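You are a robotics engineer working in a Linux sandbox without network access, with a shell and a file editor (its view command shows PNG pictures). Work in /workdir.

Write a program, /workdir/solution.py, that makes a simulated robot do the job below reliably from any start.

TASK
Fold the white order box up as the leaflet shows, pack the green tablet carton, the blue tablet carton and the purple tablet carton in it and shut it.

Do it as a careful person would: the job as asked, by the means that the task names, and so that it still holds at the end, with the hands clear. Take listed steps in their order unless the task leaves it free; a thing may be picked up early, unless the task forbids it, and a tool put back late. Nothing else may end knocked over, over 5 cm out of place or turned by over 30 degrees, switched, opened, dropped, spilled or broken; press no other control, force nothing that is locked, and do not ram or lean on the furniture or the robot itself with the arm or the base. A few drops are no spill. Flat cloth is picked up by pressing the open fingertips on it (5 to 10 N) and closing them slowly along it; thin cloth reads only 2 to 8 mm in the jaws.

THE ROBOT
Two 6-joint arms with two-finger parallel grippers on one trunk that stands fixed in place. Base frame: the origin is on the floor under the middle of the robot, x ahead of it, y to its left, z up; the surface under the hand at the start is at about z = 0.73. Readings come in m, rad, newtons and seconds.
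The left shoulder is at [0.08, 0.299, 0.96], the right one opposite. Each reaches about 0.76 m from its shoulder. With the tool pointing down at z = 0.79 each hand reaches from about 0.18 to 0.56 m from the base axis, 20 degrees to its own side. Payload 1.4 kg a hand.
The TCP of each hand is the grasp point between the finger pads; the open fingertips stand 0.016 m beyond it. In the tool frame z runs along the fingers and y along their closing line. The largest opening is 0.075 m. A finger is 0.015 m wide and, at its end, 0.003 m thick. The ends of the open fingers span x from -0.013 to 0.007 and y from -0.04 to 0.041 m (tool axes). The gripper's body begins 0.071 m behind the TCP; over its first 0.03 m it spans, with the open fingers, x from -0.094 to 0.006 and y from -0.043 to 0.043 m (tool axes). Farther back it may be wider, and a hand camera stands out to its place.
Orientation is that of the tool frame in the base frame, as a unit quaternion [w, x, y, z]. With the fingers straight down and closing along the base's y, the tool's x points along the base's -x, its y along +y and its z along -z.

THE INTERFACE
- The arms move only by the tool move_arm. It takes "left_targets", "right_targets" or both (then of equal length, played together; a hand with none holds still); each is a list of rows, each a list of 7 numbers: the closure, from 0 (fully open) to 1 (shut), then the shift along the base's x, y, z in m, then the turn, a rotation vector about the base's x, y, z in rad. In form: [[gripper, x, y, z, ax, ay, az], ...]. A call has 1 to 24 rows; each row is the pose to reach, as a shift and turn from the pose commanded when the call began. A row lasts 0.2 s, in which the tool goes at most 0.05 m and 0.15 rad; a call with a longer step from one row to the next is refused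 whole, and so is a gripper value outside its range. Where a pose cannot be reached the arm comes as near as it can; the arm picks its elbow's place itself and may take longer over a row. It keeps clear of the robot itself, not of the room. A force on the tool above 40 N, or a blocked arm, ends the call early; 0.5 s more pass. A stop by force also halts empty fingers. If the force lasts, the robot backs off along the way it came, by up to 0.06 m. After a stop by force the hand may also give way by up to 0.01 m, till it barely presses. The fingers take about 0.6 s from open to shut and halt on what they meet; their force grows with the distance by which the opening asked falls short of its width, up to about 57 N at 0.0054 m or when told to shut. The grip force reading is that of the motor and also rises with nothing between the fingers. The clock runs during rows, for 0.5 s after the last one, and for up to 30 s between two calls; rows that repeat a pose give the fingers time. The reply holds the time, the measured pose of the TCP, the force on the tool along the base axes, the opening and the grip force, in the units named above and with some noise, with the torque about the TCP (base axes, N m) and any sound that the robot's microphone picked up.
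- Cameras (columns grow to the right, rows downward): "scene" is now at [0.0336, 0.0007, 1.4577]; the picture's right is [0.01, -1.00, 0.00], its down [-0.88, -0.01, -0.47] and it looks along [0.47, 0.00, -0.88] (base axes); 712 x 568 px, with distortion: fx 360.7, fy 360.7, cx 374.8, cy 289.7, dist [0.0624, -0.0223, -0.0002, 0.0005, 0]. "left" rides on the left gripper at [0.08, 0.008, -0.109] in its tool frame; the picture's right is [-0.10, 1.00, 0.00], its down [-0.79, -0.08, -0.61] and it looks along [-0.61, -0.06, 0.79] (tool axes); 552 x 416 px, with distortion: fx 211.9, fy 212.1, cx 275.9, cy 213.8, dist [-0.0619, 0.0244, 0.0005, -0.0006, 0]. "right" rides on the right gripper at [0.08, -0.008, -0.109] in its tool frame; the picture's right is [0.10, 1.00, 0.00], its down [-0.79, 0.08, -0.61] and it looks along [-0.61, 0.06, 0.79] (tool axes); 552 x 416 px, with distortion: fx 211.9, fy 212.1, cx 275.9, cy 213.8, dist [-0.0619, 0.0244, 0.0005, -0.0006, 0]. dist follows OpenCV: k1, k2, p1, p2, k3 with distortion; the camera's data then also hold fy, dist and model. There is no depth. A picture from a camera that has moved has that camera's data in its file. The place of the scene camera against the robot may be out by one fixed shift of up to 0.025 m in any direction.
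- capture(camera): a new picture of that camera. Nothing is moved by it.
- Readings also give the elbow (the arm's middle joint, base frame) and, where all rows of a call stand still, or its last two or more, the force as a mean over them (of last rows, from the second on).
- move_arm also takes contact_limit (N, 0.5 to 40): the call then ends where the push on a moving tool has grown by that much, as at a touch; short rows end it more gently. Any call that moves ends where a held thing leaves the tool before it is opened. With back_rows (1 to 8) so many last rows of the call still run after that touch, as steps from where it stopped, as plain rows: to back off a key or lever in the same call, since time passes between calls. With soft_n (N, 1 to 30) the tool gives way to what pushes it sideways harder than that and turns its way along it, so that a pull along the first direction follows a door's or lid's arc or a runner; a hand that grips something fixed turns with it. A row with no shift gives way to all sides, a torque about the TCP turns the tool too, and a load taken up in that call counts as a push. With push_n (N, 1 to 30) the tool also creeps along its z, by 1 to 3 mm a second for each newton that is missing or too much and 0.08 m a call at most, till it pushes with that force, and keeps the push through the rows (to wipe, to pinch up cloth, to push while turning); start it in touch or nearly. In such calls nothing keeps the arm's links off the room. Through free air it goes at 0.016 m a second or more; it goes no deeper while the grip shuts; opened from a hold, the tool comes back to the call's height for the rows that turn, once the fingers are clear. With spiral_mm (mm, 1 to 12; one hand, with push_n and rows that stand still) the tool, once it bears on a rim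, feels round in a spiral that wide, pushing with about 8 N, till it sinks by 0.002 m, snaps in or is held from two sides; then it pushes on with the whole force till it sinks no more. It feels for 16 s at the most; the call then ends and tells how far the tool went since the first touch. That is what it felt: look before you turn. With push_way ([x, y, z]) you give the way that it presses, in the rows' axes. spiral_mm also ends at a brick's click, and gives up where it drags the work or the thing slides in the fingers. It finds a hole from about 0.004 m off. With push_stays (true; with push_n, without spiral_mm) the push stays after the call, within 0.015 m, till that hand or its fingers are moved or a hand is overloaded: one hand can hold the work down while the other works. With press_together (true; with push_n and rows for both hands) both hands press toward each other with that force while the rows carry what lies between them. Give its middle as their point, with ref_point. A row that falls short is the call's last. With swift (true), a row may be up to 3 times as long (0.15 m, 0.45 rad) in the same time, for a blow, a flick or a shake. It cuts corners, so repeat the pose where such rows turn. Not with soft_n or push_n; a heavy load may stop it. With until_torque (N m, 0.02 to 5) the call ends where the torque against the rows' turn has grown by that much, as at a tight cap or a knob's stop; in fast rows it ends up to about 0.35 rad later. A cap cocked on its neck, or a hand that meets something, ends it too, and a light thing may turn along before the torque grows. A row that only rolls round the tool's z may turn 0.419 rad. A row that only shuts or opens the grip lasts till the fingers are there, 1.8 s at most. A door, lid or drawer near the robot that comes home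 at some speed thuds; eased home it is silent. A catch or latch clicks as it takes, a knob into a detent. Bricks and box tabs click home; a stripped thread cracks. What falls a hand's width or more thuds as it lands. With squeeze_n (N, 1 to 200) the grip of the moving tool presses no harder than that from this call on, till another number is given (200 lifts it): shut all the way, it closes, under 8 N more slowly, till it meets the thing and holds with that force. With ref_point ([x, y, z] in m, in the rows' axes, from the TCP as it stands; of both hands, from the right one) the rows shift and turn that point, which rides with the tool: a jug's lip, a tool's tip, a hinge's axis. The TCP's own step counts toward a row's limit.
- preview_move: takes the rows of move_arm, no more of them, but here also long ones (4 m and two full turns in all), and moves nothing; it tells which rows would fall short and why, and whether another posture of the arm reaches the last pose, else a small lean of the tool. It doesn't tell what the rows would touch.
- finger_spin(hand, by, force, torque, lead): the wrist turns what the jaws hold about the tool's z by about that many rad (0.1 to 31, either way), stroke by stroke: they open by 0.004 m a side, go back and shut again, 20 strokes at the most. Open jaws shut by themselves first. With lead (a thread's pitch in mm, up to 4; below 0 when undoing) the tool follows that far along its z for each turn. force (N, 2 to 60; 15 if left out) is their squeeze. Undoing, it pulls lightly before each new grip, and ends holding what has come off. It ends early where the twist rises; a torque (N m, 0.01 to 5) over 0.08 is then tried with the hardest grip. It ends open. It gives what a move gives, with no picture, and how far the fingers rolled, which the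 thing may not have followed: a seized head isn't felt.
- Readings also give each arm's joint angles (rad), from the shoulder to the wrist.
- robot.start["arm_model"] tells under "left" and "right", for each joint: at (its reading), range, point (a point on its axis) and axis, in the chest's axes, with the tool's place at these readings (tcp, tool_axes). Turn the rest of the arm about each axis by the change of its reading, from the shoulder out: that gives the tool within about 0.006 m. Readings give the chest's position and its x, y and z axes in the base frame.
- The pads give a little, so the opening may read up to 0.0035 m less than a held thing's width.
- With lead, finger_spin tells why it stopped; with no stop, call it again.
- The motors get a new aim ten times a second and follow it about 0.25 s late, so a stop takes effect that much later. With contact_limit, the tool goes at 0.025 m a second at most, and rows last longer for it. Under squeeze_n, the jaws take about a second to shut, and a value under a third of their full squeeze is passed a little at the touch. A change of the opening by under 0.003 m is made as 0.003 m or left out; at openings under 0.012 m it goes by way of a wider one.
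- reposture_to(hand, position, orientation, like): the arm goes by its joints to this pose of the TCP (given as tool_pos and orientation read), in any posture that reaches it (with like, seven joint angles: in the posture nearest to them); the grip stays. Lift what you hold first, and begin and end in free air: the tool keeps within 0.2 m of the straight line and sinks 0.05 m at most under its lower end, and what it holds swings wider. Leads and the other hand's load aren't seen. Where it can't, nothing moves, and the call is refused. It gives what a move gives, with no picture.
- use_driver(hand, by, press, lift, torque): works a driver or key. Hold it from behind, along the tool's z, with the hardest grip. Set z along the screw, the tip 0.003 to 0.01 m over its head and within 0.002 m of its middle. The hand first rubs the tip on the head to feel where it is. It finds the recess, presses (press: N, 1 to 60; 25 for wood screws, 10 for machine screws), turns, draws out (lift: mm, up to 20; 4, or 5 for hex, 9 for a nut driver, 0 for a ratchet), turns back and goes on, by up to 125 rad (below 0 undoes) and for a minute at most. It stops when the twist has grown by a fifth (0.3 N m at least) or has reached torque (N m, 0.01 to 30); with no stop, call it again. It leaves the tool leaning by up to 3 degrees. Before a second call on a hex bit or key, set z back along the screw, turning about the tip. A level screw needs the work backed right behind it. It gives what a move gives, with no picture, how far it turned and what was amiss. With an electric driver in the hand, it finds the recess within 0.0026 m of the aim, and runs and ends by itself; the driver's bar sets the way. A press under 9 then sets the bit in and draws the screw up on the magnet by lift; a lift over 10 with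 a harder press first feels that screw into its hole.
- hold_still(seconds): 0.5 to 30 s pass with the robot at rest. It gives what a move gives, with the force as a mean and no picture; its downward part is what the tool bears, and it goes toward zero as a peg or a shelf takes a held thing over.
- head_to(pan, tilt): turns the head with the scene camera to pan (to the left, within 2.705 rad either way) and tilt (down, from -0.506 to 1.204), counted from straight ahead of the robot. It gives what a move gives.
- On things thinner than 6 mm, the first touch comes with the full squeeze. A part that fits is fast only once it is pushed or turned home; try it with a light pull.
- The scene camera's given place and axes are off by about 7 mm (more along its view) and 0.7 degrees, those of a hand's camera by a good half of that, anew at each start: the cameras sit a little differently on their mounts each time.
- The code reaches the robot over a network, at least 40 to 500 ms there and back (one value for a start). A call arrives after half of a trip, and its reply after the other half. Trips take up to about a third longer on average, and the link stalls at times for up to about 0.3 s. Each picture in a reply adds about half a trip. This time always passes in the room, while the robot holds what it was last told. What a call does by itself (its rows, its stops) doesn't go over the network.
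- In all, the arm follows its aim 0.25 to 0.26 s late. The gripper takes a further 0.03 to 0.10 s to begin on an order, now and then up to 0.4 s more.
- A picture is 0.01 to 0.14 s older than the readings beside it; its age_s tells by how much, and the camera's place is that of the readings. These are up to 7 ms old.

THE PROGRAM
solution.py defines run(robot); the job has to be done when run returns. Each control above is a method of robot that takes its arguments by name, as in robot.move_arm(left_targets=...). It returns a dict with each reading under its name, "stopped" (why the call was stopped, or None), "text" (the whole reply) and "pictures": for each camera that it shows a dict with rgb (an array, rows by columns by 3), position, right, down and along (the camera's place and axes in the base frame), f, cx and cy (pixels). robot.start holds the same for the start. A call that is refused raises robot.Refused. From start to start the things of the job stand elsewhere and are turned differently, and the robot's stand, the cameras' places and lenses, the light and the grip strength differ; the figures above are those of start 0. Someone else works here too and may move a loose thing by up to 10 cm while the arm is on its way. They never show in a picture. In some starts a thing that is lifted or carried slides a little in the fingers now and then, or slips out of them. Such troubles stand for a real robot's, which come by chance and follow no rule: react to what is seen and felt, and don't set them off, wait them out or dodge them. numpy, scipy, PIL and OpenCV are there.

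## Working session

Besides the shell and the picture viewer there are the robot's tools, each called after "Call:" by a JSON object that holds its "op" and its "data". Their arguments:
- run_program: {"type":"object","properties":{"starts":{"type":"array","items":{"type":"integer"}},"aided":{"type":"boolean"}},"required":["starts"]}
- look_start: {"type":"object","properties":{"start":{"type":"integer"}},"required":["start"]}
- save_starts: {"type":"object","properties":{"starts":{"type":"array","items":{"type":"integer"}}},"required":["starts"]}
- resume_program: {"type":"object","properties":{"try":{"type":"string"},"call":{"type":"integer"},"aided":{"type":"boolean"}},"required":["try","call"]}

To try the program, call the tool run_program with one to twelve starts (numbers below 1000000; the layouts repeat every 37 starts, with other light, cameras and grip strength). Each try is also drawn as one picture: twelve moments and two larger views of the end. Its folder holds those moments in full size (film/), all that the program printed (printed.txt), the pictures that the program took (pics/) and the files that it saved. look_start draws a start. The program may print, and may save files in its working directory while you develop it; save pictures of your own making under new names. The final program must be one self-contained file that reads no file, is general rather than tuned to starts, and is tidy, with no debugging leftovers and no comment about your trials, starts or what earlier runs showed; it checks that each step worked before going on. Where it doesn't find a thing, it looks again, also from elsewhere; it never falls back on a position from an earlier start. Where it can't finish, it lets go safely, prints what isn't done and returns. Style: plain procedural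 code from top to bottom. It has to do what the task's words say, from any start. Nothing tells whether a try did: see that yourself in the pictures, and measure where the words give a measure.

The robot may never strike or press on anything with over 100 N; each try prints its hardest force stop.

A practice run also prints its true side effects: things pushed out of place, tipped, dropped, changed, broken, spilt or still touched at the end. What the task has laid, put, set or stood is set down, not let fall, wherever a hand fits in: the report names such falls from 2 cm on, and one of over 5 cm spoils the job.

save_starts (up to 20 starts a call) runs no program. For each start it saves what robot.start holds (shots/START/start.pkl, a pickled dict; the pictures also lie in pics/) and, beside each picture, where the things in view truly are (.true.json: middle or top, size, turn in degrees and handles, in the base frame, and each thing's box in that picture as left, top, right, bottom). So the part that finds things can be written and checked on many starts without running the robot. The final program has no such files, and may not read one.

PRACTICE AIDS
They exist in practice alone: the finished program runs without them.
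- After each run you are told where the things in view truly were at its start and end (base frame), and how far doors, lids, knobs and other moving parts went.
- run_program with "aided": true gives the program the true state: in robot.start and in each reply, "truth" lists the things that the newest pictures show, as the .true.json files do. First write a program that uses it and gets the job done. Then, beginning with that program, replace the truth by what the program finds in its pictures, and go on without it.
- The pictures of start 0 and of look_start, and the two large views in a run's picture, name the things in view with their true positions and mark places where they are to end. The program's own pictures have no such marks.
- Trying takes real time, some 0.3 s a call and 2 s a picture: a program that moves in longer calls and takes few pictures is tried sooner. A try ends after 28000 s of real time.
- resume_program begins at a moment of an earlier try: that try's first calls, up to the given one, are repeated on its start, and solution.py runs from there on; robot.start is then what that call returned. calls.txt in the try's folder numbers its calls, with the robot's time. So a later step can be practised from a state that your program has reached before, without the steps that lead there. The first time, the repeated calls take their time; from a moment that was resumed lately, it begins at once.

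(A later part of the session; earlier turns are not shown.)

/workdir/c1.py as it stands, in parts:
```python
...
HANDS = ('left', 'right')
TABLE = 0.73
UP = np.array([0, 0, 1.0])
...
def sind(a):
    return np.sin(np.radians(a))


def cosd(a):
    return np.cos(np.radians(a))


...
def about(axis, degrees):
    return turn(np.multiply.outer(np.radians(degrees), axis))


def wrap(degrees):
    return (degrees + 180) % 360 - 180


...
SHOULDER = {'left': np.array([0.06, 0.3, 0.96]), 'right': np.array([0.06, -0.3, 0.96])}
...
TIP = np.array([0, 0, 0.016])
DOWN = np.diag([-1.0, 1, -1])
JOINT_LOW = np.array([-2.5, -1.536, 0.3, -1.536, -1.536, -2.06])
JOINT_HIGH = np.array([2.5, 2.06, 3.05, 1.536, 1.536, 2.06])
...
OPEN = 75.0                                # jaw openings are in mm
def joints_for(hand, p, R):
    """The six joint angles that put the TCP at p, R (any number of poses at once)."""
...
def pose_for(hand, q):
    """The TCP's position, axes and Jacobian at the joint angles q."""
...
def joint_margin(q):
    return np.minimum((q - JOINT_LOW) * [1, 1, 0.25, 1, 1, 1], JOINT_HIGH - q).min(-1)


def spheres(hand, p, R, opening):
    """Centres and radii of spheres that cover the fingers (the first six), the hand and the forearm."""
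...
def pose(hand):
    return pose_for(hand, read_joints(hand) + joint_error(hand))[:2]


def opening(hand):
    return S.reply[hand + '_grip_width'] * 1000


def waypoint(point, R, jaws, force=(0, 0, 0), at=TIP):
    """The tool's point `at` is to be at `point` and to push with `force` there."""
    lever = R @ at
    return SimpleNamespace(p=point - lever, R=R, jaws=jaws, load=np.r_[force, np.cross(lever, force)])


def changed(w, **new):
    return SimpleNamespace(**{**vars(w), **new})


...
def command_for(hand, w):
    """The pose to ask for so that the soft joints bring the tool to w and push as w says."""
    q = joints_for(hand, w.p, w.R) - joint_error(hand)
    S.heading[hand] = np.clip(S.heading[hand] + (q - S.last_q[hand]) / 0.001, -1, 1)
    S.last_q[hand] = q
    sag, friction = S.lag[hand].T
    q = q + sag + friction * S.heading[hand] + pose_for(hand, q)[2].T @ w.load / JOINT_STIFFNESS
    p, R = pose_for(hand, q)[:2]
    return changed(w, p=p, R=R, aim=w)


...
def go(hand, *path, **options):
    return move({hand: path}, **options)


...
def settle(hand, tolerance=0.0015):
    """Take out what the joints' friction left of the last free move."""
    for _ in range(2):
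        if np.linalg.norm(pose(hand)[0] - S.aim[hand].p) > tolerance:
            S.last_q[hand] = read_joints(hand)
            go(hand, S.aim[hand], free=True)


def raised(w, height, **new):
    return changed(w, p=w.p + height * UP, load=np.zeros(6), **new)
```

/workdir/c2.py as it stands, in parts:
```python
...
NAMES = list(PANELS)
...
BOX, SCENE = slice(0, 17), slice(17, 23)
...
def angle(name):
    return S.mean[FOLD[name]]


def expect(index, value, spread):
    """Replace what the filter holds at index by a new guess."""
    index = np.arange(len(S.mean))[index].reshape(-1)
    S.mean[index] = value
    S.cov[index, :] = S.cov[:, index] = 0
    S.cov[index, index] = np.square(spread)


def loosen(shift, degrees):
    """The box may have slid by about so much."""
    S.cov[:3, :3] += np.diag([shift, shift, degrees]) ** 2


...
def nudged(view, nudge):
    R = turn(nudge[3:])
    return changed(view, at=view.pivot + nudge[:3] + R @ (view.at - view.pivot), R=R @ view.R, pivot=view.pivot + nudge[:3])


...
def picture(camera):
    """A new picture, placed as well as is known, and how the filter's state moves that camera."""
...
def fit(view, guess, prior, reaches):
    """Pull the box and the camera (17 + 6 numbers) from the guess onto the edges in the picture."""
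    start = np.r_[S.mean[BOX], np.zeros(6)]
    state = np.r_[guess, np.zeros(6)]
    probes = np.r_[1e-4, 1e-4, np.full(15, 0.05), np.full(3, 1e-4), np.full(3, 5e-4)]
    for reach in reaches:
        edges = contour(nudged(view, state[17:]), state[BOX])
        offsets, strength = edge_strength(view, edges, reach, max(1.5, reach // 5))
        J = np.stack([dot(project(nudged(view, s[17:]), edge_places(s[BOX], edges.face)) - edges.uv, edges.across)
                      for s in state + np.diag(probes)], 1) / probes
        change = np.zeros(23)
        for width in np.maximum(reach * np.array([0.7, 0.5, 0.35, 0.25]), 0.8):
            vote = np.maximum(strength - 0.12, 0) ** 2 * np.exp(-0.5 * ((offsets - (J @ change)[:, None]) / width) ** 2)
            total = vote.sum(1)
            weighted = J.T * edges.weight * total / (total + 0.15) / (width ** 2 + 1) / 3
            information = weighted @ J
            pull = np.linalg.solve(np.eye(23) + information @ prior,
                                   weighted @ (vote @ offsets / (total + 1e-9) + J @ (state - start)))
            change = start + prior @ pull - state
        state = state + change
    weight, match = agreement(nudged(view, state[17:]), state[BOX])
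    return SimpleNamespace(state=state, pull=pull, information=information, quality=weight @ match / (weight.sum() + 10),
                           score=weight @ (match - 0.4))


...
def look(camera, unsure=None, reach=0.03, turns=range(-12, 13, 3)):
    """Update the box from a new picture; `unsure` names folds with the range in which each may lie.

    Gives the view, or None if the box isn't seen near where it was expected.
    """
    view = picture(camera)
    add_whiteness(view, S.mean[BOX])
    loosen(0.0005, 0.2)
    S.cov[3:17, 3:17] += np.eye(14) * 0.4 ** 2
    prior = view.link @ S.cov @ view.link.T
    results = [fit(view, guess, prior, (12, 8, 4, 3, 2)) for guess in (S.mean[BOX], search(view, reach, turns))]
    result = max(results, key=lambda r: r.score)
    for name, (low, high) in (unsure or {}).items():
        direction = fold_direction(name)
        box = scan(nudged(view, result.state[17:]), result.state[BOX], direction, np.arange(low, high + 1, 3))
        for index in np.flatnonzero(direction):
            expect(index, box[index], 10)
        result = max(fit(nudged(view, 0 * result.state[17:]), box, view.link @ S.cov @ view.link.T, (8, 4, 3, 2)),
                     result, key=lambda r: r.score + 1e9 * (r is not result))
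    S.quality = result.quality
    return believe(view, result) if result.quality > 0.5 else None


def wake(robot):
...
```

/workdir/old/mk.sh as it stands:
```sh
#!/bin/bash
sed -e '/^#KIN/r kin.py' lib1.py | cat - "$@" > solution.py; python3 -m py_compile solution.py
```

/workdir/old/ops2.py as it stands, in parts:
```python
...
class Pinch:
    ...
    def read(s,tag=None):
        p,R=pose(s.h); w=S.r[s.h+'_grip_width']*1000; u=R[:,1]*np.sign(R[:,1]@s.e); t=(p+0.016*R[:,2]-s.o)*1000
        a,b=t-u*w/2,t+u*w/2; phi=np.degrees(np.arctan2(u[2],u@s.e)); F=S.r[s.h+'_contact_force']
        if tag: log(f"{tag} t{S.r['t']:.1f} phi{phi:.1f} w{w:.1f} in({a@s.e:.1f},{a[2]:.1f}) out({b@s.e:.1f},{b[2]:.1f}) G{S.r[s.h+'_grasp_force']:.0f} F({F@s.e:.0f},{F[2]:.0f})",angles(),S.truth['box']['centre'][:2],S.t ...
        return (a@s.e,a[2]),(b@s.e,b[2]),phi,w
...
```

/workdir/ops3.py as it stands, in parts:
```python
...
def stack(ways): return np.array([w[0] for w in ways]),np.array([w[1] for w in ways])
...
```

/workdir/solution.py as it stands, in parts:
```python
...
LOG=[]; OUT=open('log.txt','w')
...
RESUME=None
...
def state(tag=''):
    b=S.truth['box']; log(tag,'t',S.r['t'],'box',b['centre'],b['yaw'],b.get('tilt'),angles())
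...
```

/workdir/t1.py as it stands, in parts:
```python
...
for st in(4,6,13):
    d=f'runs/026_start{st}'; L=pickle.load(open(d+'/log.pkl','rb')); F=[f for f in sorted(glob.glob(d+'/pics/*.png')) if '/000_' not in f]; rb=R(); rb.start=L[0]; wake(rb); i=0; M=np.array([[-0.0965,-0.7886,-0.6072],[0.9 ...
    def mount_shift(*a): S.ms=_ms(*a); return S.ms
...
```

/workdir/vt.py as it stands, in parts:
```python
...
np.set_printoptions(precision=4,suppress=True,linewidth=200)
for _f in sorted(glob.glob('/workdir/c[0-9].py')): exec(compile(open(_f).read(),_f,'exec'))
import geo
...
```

```bash
cd /workdir
python3 - <<'E'
s=open('c2.py').read()
s=s.replace("    S.cov[3:17, 3:17] += np.eye(14) * 0.4 ** 2\n","    S.cov[3:17, 3:17] += np.diag(S.mean[3:17] > 3) * 0.7 ** 2\n")
s=s.replace("""        result = max(fit(nudged(view, 0 * result.state[17:]), box, view.link @ S.cov @ view.link.T, (8, 4, 3, 2)),
                     result, key=lambda r: r.score + 1e9 * (r is not result))
""","""        result = fit(view, np.r_[box, result.state[17:]], view.link @ S.cov @ view.link.T, (6, 4, 3, 2))
""")
s=s.replace("    state = np.r_[guess, np.zeros(6)]\n","    state = np.r_[guess, np.zeros(23 - len(guess))]\n")
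open('c2.py','w').write(s)
s=open('c1.py').read()
s=s.replace("    p, R = pose_for(hand, q)[:2]\n    return changed(w, p=p, R=R, aim=w)","    p, R = pose_for(hand, np.clip(q, JOINT_LOW + 0.005, JOINT_HIGH - 0.005))[:2]\n    return changed(w, p=p, R=R, aim=w)")
open('c1.py','w').write(s)
E
cat > c3.py <<'E'
# ---------------------------------------------------------------- getting about

REST = {hand: waypoint(np.array([0.27, 0.38 * s, 0.91]), about(UP, 15 * s) @ DOWN, OPEN) for hand, s in zip(HANDS, (1, -1))}


def travel(hand, goal, clear=0.83):
    """Bring a free hand to the goal: up until the fingertips are at the height `clear`, across and down."""
    def lifted(w):
        w = raised(w, max(0, clear - (w.p + w.R @ TIP)[2]))
        return np.clip(joints_for(hand, w.p, w.R), JOINT_LOW + 0.06, JOINT_HIGH - 0.06)

    start, end = lifted(S.aim[hand]), lifted(goal)
    path = []
    for share in np.linspace(0, 1, 2 + int(abs(end - start).max() / 0.13)):
        p, R = pose_for(hand, start + (end - start) * share)[:2]
        path.append(changed(raised(goal, 0), p=p, R=R, jaws=goal.jaws if share else S.aim[hand].jaws))
    return go(hand, *path, goal, step=0.04, swing=0.14, free=True)


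def rest(hand):
    if np.linalg.norm(S.aim[hand].p - REST[hand].p) > 0.03:
        travel(hand, REST[hand])


def on_box(box, x, y, z):
    """The point that lies x, y mm from the middle of the box's floor and z mm over the table."""
    return np.array([box[0], box[1], TABLE]) + about(UP, box[2]) @ np.array([x, y, z]) / 1000


def tool_axes(z, x):
    x = x - z * (x @ z)
    x = x / np.linalg.norm(x)
    return np.stack([x, np.cross(z, x), z], 1)


def crease_frame(box, crease, way, facing):
    """A vertical plane across a crease: its origin, the way outward, and the way to the hand's camera."""
    out = about(UP, box[2]) @ np.array([*way, 0])
    return SimpleNamespace(origin=on_box(box, *crease, 0), out=out, along=facing * np.cross(UP, out), facing=facing)


def straddle(frame, r, z, tilt, jaws, finger, force=(0, 0), bears=None, squeeze=0):
    """The jaws across a crease, with one fingertip (1 outer, -1 inner) r mm outward and z mm over the table.

    A positive tilt leans the hand inward. The force (outward, up) acts on that fingertip, or at `bears`
    between the two; the jaws are told to shut by `squeeze` mm more than they can.
    """
    R = tool_axes(sind(tilt) * frame.out - cosd(tilt) * UP, frame.along)
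    half = R[:, 1] * np.sign(R[:, 1] @ frame.out) * jaws / 2000
    middle = frame.origin + (r * frame.out + z * UP) / 1000 - finger * half
    lever = (finger if bears is None else bears) * half
    return waypoint(middle + lever, R, jaws - squeeze, force[0] * frame.out + force[1] * UP, TIP + lever @ R)


def fingertip(hand, frame, finger):
    """Where one fingertip is in a crease's plane (mm outward, mm up)."""
    p, R = pose(hand)
    tip = p + R @ TIP + finger * R[:, 1] * np.sign(R[:, 1] @ frame.out) * opening(hand) / 2000 - frame.origin
    return np.array([tip @ frame.out, tip[2]]) * 1000


# ---------------------------------------------------------------- folding a flap with one hand

# crease, way outward, width (mm), the hand's tilt, the angle to fold it to, and the angle that it has to keep
FLAPS = {
    'right side': ((86.5, 0), (1, 0), 40.7, 32, 158, 70),
    'left side': ((-86.5, 0), (-1, 0), 40.7, 32, 158, 70),
    'hem': ((0, -101), (0, -1), 41.2, 28, 175, 65),
    'right lid wing': ((82, 159), (1, 0), 33, 26, 180, 84),
    'left lid wing': ((-82, 159), (-1, 0), 33, 26, 180, 84),
    'lid flap': ((0, 200.6), (0, 1), 32.7, 26, 180, 84),
}
PRESS = 21.0


def flap_angle(name):
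    return angle('wall top') + angle('inner wall') if name == 'hem' else angle(name)


def over_flap(box, name, facing):
    crease, way, width = FLAPS[name][:3]
    return straddle(crease_frame(box, crease, way, facing), 10, 55, 0, OPEN, 0)


def pinch_flap(hand, name, facing):
    """One stroke: the inner finger holds the card down while the outer one takes the flap's edge up."""
    crease, way, width, top, final, _ = FLAPS[name]
    frame = crease_frame(S.mean[BOX], crease, way, facing)
    start = max(flap_angle(name), 0)
    flat = width * sind(start) < 8
    inner = -min(70 - width * cosd(start), 43)
    level = -2.3 if flat else 0
    go(hand, straddle(frame, inner, 11, level, OPEN, -1), free=True, squeeze_n=200)
    settle(hand)
    go(hand, straddle(frame, inner, 3, level, OPEN, -1),
       straddle(frame, inner, 3, level, OPEN, -1, (0, -PRESS), -0.45 if flat else -1), step=0.005)
    inner, height = fingertip(hand, frame, -1)
    note('down', round(inner, 1), round(height, 1), 'outer', fingertip(hand, frame, 1).round(1))
    force = (-5, -PRESS)
    path = []
    if flat:
        span = width * cosd(start) - inner
        path = [straddle(frame, inner, height, level, span, -1, force, -0.55, 7)] * 4
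    for i, tilt in enumerate(np.linspace(level, top, 6)[1:]):
        reach = -inner - (0.8 * i if flat else 0)
        lead = np.degrees(np.arcsin(min(1, max(width * sind(start) - 3, 1) / width + reach * sind(tilt) / width)))
        span = width * cosd(lead) + reach * cosd(tilt)
        path.append(straddle(frame, -reach, height, tilt, span, -1, force, squeeze=7 if flat else 3))
    go(hand, *path, swing=0.14, squeeze_n=24 if flat else 12)
    note('tilted', name, round(opening(hand)), round(span), fingertip(hand, frame, -1).round(1))
    if lead > 33:
        over = min(final, 158)
        flush = -inner * cosd(top) + 1.5
        last = (1.5 + 1.5 * cosd(over) - inner * sind(over)) / sind(over - top)
        for jaws, squeeze in ((flush, 16), (last, 28)):
            go(hand, *[straddle(frame, inner, height, top, w, -1, force)
                       for w in np.linspace(opening(hand), jaws, 2 + int(abs(opening(hand) - jaws) / 4))[1:]], squeeze_n=squeeze)
            note('closed', name, round(opening(hand)), round(jaws), fingertip(hand, frame, -1).round(1))
        if final > over:
            last = max(last, 18)
            low = np.degrees(np.arcsin((10 if name == 'hem' else 3) / last))
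            go(hand, *[straddle(frame, inner, height, low, last, -1, (0, -PRESS), 0)] * 2)
            note('flattened', name, fingertip(hand, frame, -1).round(1), fingertip(hand, frame, 1).round(1))
            go(hand, straddle(frame, inner, height, top, last, -1, (0, -PRESS)))
    inner = fingertip(hand, frame, -1)[0]
    go(hand, *[straddle(frame, inner, height, top, w, -1, (0, -PRESS)) for w in np.linspace(opening(hand), OPEN, 5)[1:]],
       straddle(frame, inner, height, 10, OPEN, -1, (0, -PRESS)), squeeze_n=200)
    inner = fingertip(hand, frame, -1)[0]
    go(hand, straddle(frame, inner, height, 10, OPEN, -1), straddle(frame, inner, 25, 10, OPEN, -1))
    loosen(0.004, 1.5)


def fold_flap(hand, name, facing):
    travel(hand, over_flap(S.mean[BOX], name, facing))
    look(hand)
    for _ in range(8):
        pinch_flap(hand, name, facing)
        go(hand, over_flap(S.mean[BOX], name, facing), free=True)
        look(hand, {name: (0, 105)})
        if flap_angle(name) >= FLAPS[name][5]:
            return


E
cat > dev.py <<'E'
import pickle, time, traceback
np.set_printoptions(precision=4,suppress=True,linewidth=200)
OUT=open('log.txt','w'); LOG=[]; TRUTH={}; RESUME=None
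#RES
AB=dict(zip(NAMES[1:],'Rs Ls Rfe Lfe Rbe Lbe fw wt iw bw lid Rw Lw fl'.split()))
def log(*a): print(*a,file=OUT,flush=True)
def tr(n): return tr('wall top')+tr('inner wall') if n=='hem' else round(TRUTH[n]['now']) if n in TRUTH else 0
def tangles(): return ' '.join(f'{a}{tr(n)}' for n,a in AB.items() if abs(tr(n))>1)
def note(*a): log('     ',*[f'{x}={tr(x)}' if isinstance(x,str) and (x in AB or x=='hem') else x for x in a])
def snap(): return pickle.dumps({k:(v if k!='mount_score' else {h:np.float16(x-x.max()) for h,x in v.items()}) for k,v in vars(S).items() if k not in('robot','reply')})
def mark(tag=''): LOG.append(dict(what='mark',tag=tag,t=S.reply['t'],call=S.robot.n,snap=snap(),truth=dict(TRUTH))); log('== MARK',tag,'call',S.robot.n,'t',S.reply['t'],tangles())
class Spy:
    def __init__(s,r): s.r=r; s.start=r.start; s.Refused=r.Refused; s.n=0; s.last=None; s.take(r.start)
    def take(s,r):
        for t in r.get('truth') or []: TRUTH[t['name'].replace('white order box','').strip() or 'box']=t
    def __getattr__(s,name):
        def call(**k):
            r=getattr(s.r,name)(**k); s.n+=1; s.take(r)
            LOG.append(dict(what=name,call=s.n,args=k,tr={n:tr(n) for n in AB},**{a:b for a,b in r.items() if a not in('pictures','truth')}))
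            if name=='move_arm':
                extra=[l[:150] for l in r['text'].split('\n') if not l.startswith(('stops so far','stopped','t:','left_','right_','chest','head','left joints','right joints'))]
                msg=((r['stopped'] or '')[:90],extra)
                if (msg[0] or extra) and str(msg)[:50]!=s.last: log('   !!',s.n,r['t'],*msg)
                s.last=str(msg)[:50]
            return r
        return call
_look=look
def look(camera,*a,**k):
    pre=(S.mean.copy(),S.cov.copy()); v=_look(camera,*a,**k); b=TRUTH.get('box')
    err='' if not b else 'err %s'%np.r_[(S.mean[:2]-b['centre'][:2])*1000,wrap(S.mean[2]-b['yaw'])].round()
    log('  look',S.robot.n,camera[0],'q%.2f'%S.quality,S.mean[:3].round(3),err,' '.join(f'{s}{angle(n):.0f}'+(f'/{tr(n)}' if b and abs(angle(n)-tr(n))>3 else '') for n,s in AB.items() if max(abs(angle(n)),abs(tr(n)))>2))
    LOG.append(dict(what='look',call=S.robot.n,camera=camera,a=a,k=k,pre=pre,post=S.mean.copy(),q=S.quality,view=v and {x:getattr(v,x) for x in('at','R','pivot')},mount=dict(S.mount),truth=dict(TRUTH)))
    return v
def run(robot):
    wake(Spy(robot))
    if RESUME:
        d=pickle.loads(RESUME[0]); d['mount_score']={h:np.float64(x) for h,x in d['mount_score'].items()}; vars(S).update(d); S.robot.n=RESUME[1]; TRUTH.update({**RESUME[2],**TRUTH})
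    try: main(RESUME and RESUME[3])
    except Exception: log(traceback.format_exc()[-900:])
    finally: log('END',S.reply['t'],tangles()); pickle.dump(LOG,open('log.pkl','wb'))
E
cat > mk.py <<'E'
import sys,pickle,py_compile,glob
# mk.py main.py [try marktag] -> builds solution.py (dev); with try+tag embeds the state at that mark and prints the call number
s=''.join(open(f).read() for f in sorted(glob.glob('c[0-9].py'))+['dev.py',sys.argv[1]])
if len(sys.argv)>2:
    d=glob.glob('runs/'+sys.argv[2]+'*')[0]; m=[r for r in pickle.load(open(d+'/log.pkl','rb')) if r['what']=='mark' and r['tag']==sys.argv[3]][-1]
    s=s.replace('#RES','RESUME='+repr((m['snap'],m['call'],m['truth'],m['tag']))); print('resume',d,'call',m['call'],'t',m['t'],[l.strip()[:60] for l in open(d+'/calls.txt') if l.split()[0].strip(':.')==str(m['call'])])
open('solution.py','w').write(s); py_compile.compile('solution.py',doraise=True)
E
cat > m1.py <<'E'
def pick(name):
    crease,way,width,top=FLAPS[name][:4]; best=(0.08,None,None)
    for h in HANDS:
        for facing in(1,-1):
            f=crease_frame(S.mean[BOX],crease,way,facing); W=[over_flap(S.mean[BOX],name,facing),straddle(f,-30,3,-2,75,-1),straddle(f,-40,3,top,30,-1),straddle(f,-30,3,top,60,-1)]
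            p=np.array([w.p for w in W]); R=np.array([w.R for w in W]); c,r=spheres(h,p,R,75); m=joint_margin(joints_for(h,p,R)).min()
            if np.maximum(c[...,0]-r-.172,c[...,2]-r-.89).min()<0 or np.hypot(*(p-SHOULDER[h])[:,:2].T).max()>.475: continue
            if min(np.linalg.norm(TRUTH[k+' tablet carton']['centre'][:2]-(f.origin+f.out*.05)[:2]) for k in('green','blue','purple'))<.055: continue
            if m>best[0]: best=(m,h,facing)
    return best[1:]
def main(tag):
    for h in HANDS: rest(h)
    S.reply=S.robot.head_to(pan=0,tilt=1.05)
    expect(slice(0,3),[.4,0,0],[.3,.3,180]); look('scene',reach=.25,turns=range(-180,180,4))
    for h in HANDS: picture(h)
    for name in FLAPS:
        h,facing=pick(name)
        if h: log(name,h,facing); fold_flap(h,name,facing); rest(h); look('scene'); mark(name)
E
cat > mock.py <<'E'
# dry run of solution.py on a kinematic stand-in (vision replaced by a guess): catches errors, refused rows, unreachable poses
import sys,pickle,json,glob,os,numpy as np
from scipy.spatial.transform import Rotation as Rot
n=sys.argv[1]; st=pickle.load(open(f'shots/{n}/start.pkl','rb')); tr={}
for f in glob.glob(f'shots/{n}/pics/*.true.json'):
    for t in json.load(open(f))['things']: tr[t['name']]=t
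st['truth']=list(tr.values())
class Robot:
    class Refused(Exception): pass
    start=st; r=dict(st); calls=0
    def __init__(s): s.cmd={h:(np.array(st[h+'_tool_pos']),Rot.from_quat(np.roll(st[h+'_orientation'],-1))) for h in('left','right')}; s.first=True
    def move_arm(s,**k):
        S=G['S']; s.r=dict(s.r,stopped=None,text='t:'); s.calls+=1
        for h in('left','right'):
            rows=k.get(h+'_targets')
            if not rows: continue
            A=np.vstack([np.zeros(7),rows]); assert len(rows)<=24 and A[:,0].min()>=0 and A[:,0].max()<=1 and np.isfinite(A).all()
            assert np.linalg.norm(np.diff(A[:,1:4],axis=0),axis=1).max()<=.05,'long step'
            assert (Rot.from_rotvec(A[1:,4:])*Rot.from_rotvec(A[:-1,4:]).inv()).magnitude().max()<=.15,'long turn'
            q=S.last_q[h]; p,R=G['pose_for'](h,q)[:2]
            if G['joint_margin'](q)<0: G['log']('MOCK out of range',h,q.round(2))
            s.r[h+'_tool_pos']=list(p); s.r[h+'_orientation']=list(np.roll(Rot.from_matrix(R).as_quat(),1)); s.r[h+'_grip_width']=.075*(1-A[-1,0]); s.r[h+'_grasp_force']=10; n=len(rows)
        s.r['t']=round(s.r['t']+n*.2+.7,1); return s.r
    def capture(s,camera): return dict(pictures=st['pictures'])
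    def hold_still(s,seconds): return s.r
    def head_to(s,**k): return s.r
def fake(camera,unsure=None,reach=.03,turns=None):
    S=G['S']; S.quality=1
    if reach>.2: b=tr['white order box']; S.mean[:3]=[*b['centre'][:2],b['yaw']]
    for name,(lo,hi) in (unsure or {}).items():
        d=G['fold_direction'](name); now=S.mean[:17]@(d>0); S.mean[:17]+=d*(min(now+(18 if now<15 and hi>100 and 'ear' not in name else 70),hi,90)-now)
    return None if 0 else G['SimpleNamespace'](at=0,R=0,pivot=0)
os.makedirs('/tmp/mock',exist_ok=True); os.chdir('/tmp/mock'); G={}; exec(compile(open('/workdir/solution.py').read(),'solution.py','exec'),G); G['_look']=fake; G['picture']=lambda c:None
R=Robot(); G['run'](R); t=open('log.txt').read(); print(t[-900:] if 'Error' in t else 'mock ok',t.count('MOCK'),'warnings',R.calls,'calls',round(R.r['t']),'s')
E
python3 mk.py m1.py; for s in 4 6 13 30 19; do python3 mock.py $s; grep -E '^[a-z]' /tmp/mock/log.txt | tr '\n' ';'; done
```

```text
mock ok 0 warnings 38 calls 78 s
left side left 1;hem left -1;mock ok 0 warnings 38 calls 78 s
left side left 1;hem left -1;mock ok 0 warnings 74 calls 148 s
hem left 1;right lid wing right 1;left lid wing right -1;lid flap right -1;mock ok 0 warnings 20 calls 43 s
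hem left -1;mock ok 0 warnings 54 calls 108 s
left side right -1;left lid wing right -1;lid flap right 1;
```

```bash
cd /workdir && ls && wc -l c*.py dev.py m1.py mk.py mock.py
```

```text
__pycache__
c1.py
c2.py
c3.py
dev.py
geo.py
lib2.py
m1.py
mk.py
mock.py
old
ops3.py
pics
runs
shots
solution.py
start0
t1.py
t2.py
t3.py
t4.py
t5.py
top.py
vis.py
vt.py
  250 c1.py
  389 c2.py
  143 c3.py
   40 dev.py
   18 m1.py
    7 mk.py
   34 mock.py
  881 total
```

```bash
cd /workdir && cat c1.py
```

```text
"""Fold the white order box, pack the three tablet cartons in it and shut it."""
from types import SimpleNamespace

import cv2
import numpy as np
from scipy.spatial.transform import Rotation

S = SimpleNamespace()          # everything that the program knows at the moment
HANDS = ('left', 'right')
TABLE = 0.73
UP = np.array([0, 0, 1.0])


class Stuck(Exception):
    """The job can't go on; the text says what isn't done."""


def sind(a):
    return np.sin(np.radians(a))


def cosd(a):
    return np.cos(np.radians(a))


def dot(a, b):
    return (a * b).sum(-1)


def turn(vector):
    return Rotation.from_rotvec(vector).as_matrix()


def turn_vector(R):
    return Rotation.from_matrix(R).as_rotvec()


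def about(axis, degrees):
    return turn(np.multiply.outer(np.radians(degrees), axis))


def wrap(degrees):
    return (degrees + 180) % 360 - 180


def other(hand):
    return HANDS[1 - HANDS.index(hand)]


# ---------------------------------------------------------------- the arms

SHOULDER = {'left': np.array([0.06, 0.3, 0.96]), 'right': np.array([0.06, -0.3, 0.96])}
UPPER_ARM, FOREARM, ELBOW_BEND, HAND_LINK = 0.264, np.hypot(0.06, 0.245), np.arctan2(0.06, 0.245), 0.074
WRIST = np.array([0.044, 0, 0.1662])       # from the wrist to the TCP, tool axes
TIP = np.array([0, 0, 0.016])
DOWN = np.diag([-1.0, 1, -1])
JOINT_LOW = np.array([-2.5, -1.536, 0.3, -1.536, -1.536, -2.06])
JOINT_HIGH = np.array([2.5, 2.06, 3.05, 1.536, 1.536, 2.06])
JOINT_STIFFNESS = np.array([80, 80, 80, 10, 10, 10.0])
OPEN = 75.0                                # jaw openings are in mm


def joints_for(hand, p, R):
    """The six joint angles that put the TCP at p, R (any number of poses at once)."""
    z = R[..., 2]
    wrist = p - R @ WRIST - SHOULDER[hand]
    swing = np.arctan2(wrist[..., 1], wrist[..., 0])
    out = np.stack([np.cos(swing), np.sin(swing), 0 * swing], -1)
    pitch = np.arctan2(dot(z, out), z[..., 2]) % (2 * np.pi)
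    axis = np.cos(pitch)[..., None] * out - np.sin(pitch)[..., None] * UP
    far = dot(wrist, out) - 0.02 - HAND_LINK * np.sin(pitch)
    high = wrist[..., 2] - HAND_LINK * np.cos(pitch)
    bend = np.arccos(np.clip((far ** 2 + high ** 2 - UPPER_ARM ** 2 - FOREARM ** 2) / (2 * UPPER_ARM * FOREARM), -1, 1))
    lift = np.arctan2(far, high) - np.arctan2(FOREARM * np.sin(bend), UPPER_ARM + FOREARM * np.cos(bend))
    elbow = bend + ELBOW_BEND
    sideways = -np.arcsin(np.clip(dot(z, np.cross(UP, out)), -1, 1))
    roll = np.arctan2(dot(R[..., 0], np.cross(z, axis)), dot(R[..., 0], axis))
    return np.stack([swing, lift, elbow, pitch - lift - elbow, sideways, roll], -1)


def pose_for(hand, q):
    """The TCP's position, axes and Jacobian at the joint angles q."""
    out = np.array([np.cos(q[0]), np.sin(q[0]), 0])
    side = np.cross(UP, out)
    pitch = q[1] + q[2] + q[3]
    upper, fore, link, axis = (np.sin(a) * out + np.cos(a) * UP
                               for a in (q[1], q[1] + q[2] - ELBOW_BEND, pitch, pitch + np.pi / 2))
    z = np.cos(q[4]) * link - np.sin(q[4]) * side
    x = np.cos(q[5]) * axis + np.sin(q[5]) * np.cross(z, axis)
    R = np.stack([x, np.cross(z, x), z], 1)
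    points = np.cumsum([SHOULDER[hand], 0.02 * out, UPPER_ARM * upper, FOREARM * fore, HAND_LINK * link, 0 * out], 0)
    p = points[5] + R @ WRIST
    axes = np.array([UP, side, side, side, axis, z])
    return p, R, np.vstack([np.cross(axes, p - points).T, axes.T])


def joint_margin(q):
    return np.minimum((q - JOINT_LOW) * [1, 1, 0.25, 1, 1, 1], JOINT_HIGH - q).min(-1)


def spheres(hand, p, R, opening):
    """Centres and radii of spheres that cover the fingers (the first six), the hand and the forearm."""
    y = opening / 2000
    own = [(x, s * (y + dy), z, r) for x, dy, z, r in
           ((-0.001, 0.002, 0.009, 0.008), (-0.012, 0.005, -0.015, 0.016), (-0.028, 0.004, -0.05, 0.028)) for s in (1, -1)]
    own += [(x, s * 0.02, -0.09, 0.032) for x in (-0.068, -0.02) for s in (1, -1)]
    own = np.array(own + [(-0.044, 0, -0.125, 0.036), (-0.044, 0, -0.166, 0.04), (0.085, 0, -0.118, 0.032), (0.035, 0, -0.115, 0.022)])
    centres = p[..., None, :] + np.einsum('...ij,kj->...ki', R, own[:, :3])
    q = joints_for(hand, p, R)
    out = np.stack([np.cos(q[..., 0]), np.sin(q[..., 0]), 0 * q[..., 0]], -1)
    pitch = q[..., 1:4].sum(-1)
    link, axis, fore = (np.sin(a)[..., None] * out + np.cos(a)[..., None] * UP
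                        for a in (pitch, pitch + np.pi / 2, q[..., 1] + q[..., 2] - ELBOW_BEND))
    wrist = centres[..., 11, :]
    arm = [wrist - 0.04 * axis] + [wrist - HAND_LINK * link - back * fore for back in (0, 0.06, 0.12, 0.18)]
    return np.concatenate([centres, np.stack(arm, -2)], -2), np.r_[own[:, 3], 0.038, 0.042, 0.04, 0.04, 0.04]


def gap(first, second):
    (a, ra), (b, rb) = first, second
    return (np.linalg.norm(a[..., :, None, :] - b[..., None, :, :], axis=-1) - ra[:, None] - rb).min((-1, -2))


def read_pose(hand):
    R = Rotation.from_quat(np.roll(S.reply[hand + '_orientation'], -1)).as_matrix()
    return np.array(S.reply[hand + '_tool_pos']), R


def read_joints(hand):
    return joints_for(hand, *read_pose(hand))


def joint_error(hand):
    """How far the joints truly are from their readings, as far as the pictures have told."""
    return S.mean[ARM[hand]].reshape(2, 6).sum(0)


def pose(hand):
    return pose_for(hand, read_joints(hand) + joint_error(hand))[:2]


def opening(hand):
    return S.reply[hand + '_grip_width'] * 1000


def waypoint(point, R, jaws, force=(0, 0, 0), at=TIP):
    """The tool's point `at` is to be at `point` and to push with `force` there."""
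    lever = R @ at
    return SimpleNamespace(p=point - lever, R=R, jaws=jaws, load=np.r_[force, np.cross(lever, force)])


def changed(w, **new):
    return SimpleNamespace(**{**vars(w), **new})


def forget_aim(hand):
    S.sent[hand] = read_pose(hand)
    S.last_q[hand] = read_joints(hand)
    p, R = pose(hand)
    S.aim[hand] = changed(S.aim[hand], p=p, R=R, load=np.zeros(6))


def steps_between(a, b, count):
    swing = turn_vector(b.R @ a.R.T)
    return [changed(b, p=a.p + (b.p - a.p) * k, R=turn(swing * k) @ a.R, load=a.load + (b.load - a.load) * k)
            for k in np.arange(1, count + 1) / count]


def step_count(a, b, step, swing, push=np.inf):
    load = np.linalg.norm((b.load - a.load) * [1, 1, 0.6, 10, 10, 10])
    return 1 + int(max(np.linalg.norm(b.p - a.p) / step, np.linalg.norm(turn_vector(b.R @ a.R.T)) / swing, load / push))


def command_for(hand, w):
    """The pose to ask for so that the soft joints bring the tool to w and push as w says."""
    q = joints_for(hand, w.p, w.R) - joint_error(hand)
    S.heading[hand] = np.clip(S.heading[hand] + (q - S.last_q[hand]) / 0.001, -1, 1)
    S.last_q[hand] = q
    sag, friction = S.lag[hand].T
    q = q + sag + friction * S.heading[hand] + pose_for(hand, q)[2].T @ w.load / JOINT_STIFFNESS
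    p, R = pose_for(hand, np.clip(q, JOINT_LOW + 0.005, JOINT_HIGH - 0.005))[:2]
    return changed(w, p=p, R=R, aim=w)


def learn_lag(hand, before):
    """After a free move: update each joint's sag and friction from how far it stayed behind."""
    q, asked = read_joints(hand), joints_for(hand, *S.sent[hand])
    for j, heading in enumerate(S.heading[hand]):
        P = S.lag_cov[hand][j] = S.lag_cov[hand][j] + np.diag([0.0015, 0.001]) ** 2
        if abs(heading) > 0.99 and ((q[j] - before[j]) * heading > 0.002 or (S.last_q[hand][j] - q[j]) * heading > 0):
            H = np.array([1, heading])
            gain = P @ H / (H @ P @ H + 0.002 ** 2)
            S.lag[hand][j] += gain * (asked[j] - q[j] - H @ S.lag[hand][j])
            S.lag_cov[hand][j] = P - np.outer(gain, H @ P)


def move(paths, step=0.025, swing=0.1, free=False, **options):
    """Lead the hands through their waypoints together. Tells whether they got to the end."""
    before = {hand: read_joints(hand) for hand in paths}
    aim = {hand: S.aim[hand] for hand in paths}
    sent = {hand: changed(aim[hand], p=S.sent[hand][0], R=S.sent[hand][1]) for hand in paths}
    rows = {hand: [] for hand in paths}
    for targets in zip(*paths.values()):
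        count = max(step_count(aim[hand], w, step, swing, 4) for hand, w in zip(paths, targets))
        for steps in zip(*(steps_between(aim[hand], w, count) for hand, w in zip(paths, targets))):
            asked = {hand: command_for(hand, w) for hand, w in zip(paths, steps)}
            parts = max(step_count(sent[hand], asked[hand], 0.048, 0.145) for hand in paths)
            for hand in paths:
                rows[hand] += steps_between(sent[hand], asked[hand], parts)
            sent = asked
        aim = dict(zip(paths, targets))
    for first in range(0, max(map(len, rows.values())), 24):
        call = {hand + '_targets': [np.r_[np.clip(1 - w.jaws / OPEN, 0, 1), w.p - S.sent[hand][0],
                                          turn_vector(w.R @ S.sent[hand][1].T)].tolist()
                                    for w in rows[hand][first:first + 24]] for hand in paths}
        S.reply = S.robot.move_arm(**call, **options)
        for hand in paths:
            last = rows[hand][first:first + 24][-1]
            S.sent[hand], S.aim[hand] = (last.p, last.R), last.aim
        short = [hand for hand in HANDS if S.reply['stopped'] or hand + ' hand out of reach' in S.reply['text']]
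        for hand in short:
            forget_aim(hand)
        if short:
            return False
    if free:
        for hand in paths:
            learn_lag(hand, before[hand])
    return True


def go(hand, *path, **options):
    return move({hand: path}, **options)


def wait(seconds=0.5):
    S.reply = S.robot.hold_still(seconds=seconds)


def settle(hand, tolerance=0.0015):
    """Take out what the joints' friction left of the last free move."""
    for _ in range(2):
        if np.linalg.norm(pose(hand)[0] - S.aim[hand].p) > tolerance:
            S.last_q[hand] = read_joints(hand)
            go(hand, S.aim[hand], free=True)


def raised(w, height, **new):
    return changed(w, p=w.p + height * UP, load=np.zeros(6), **new)
```

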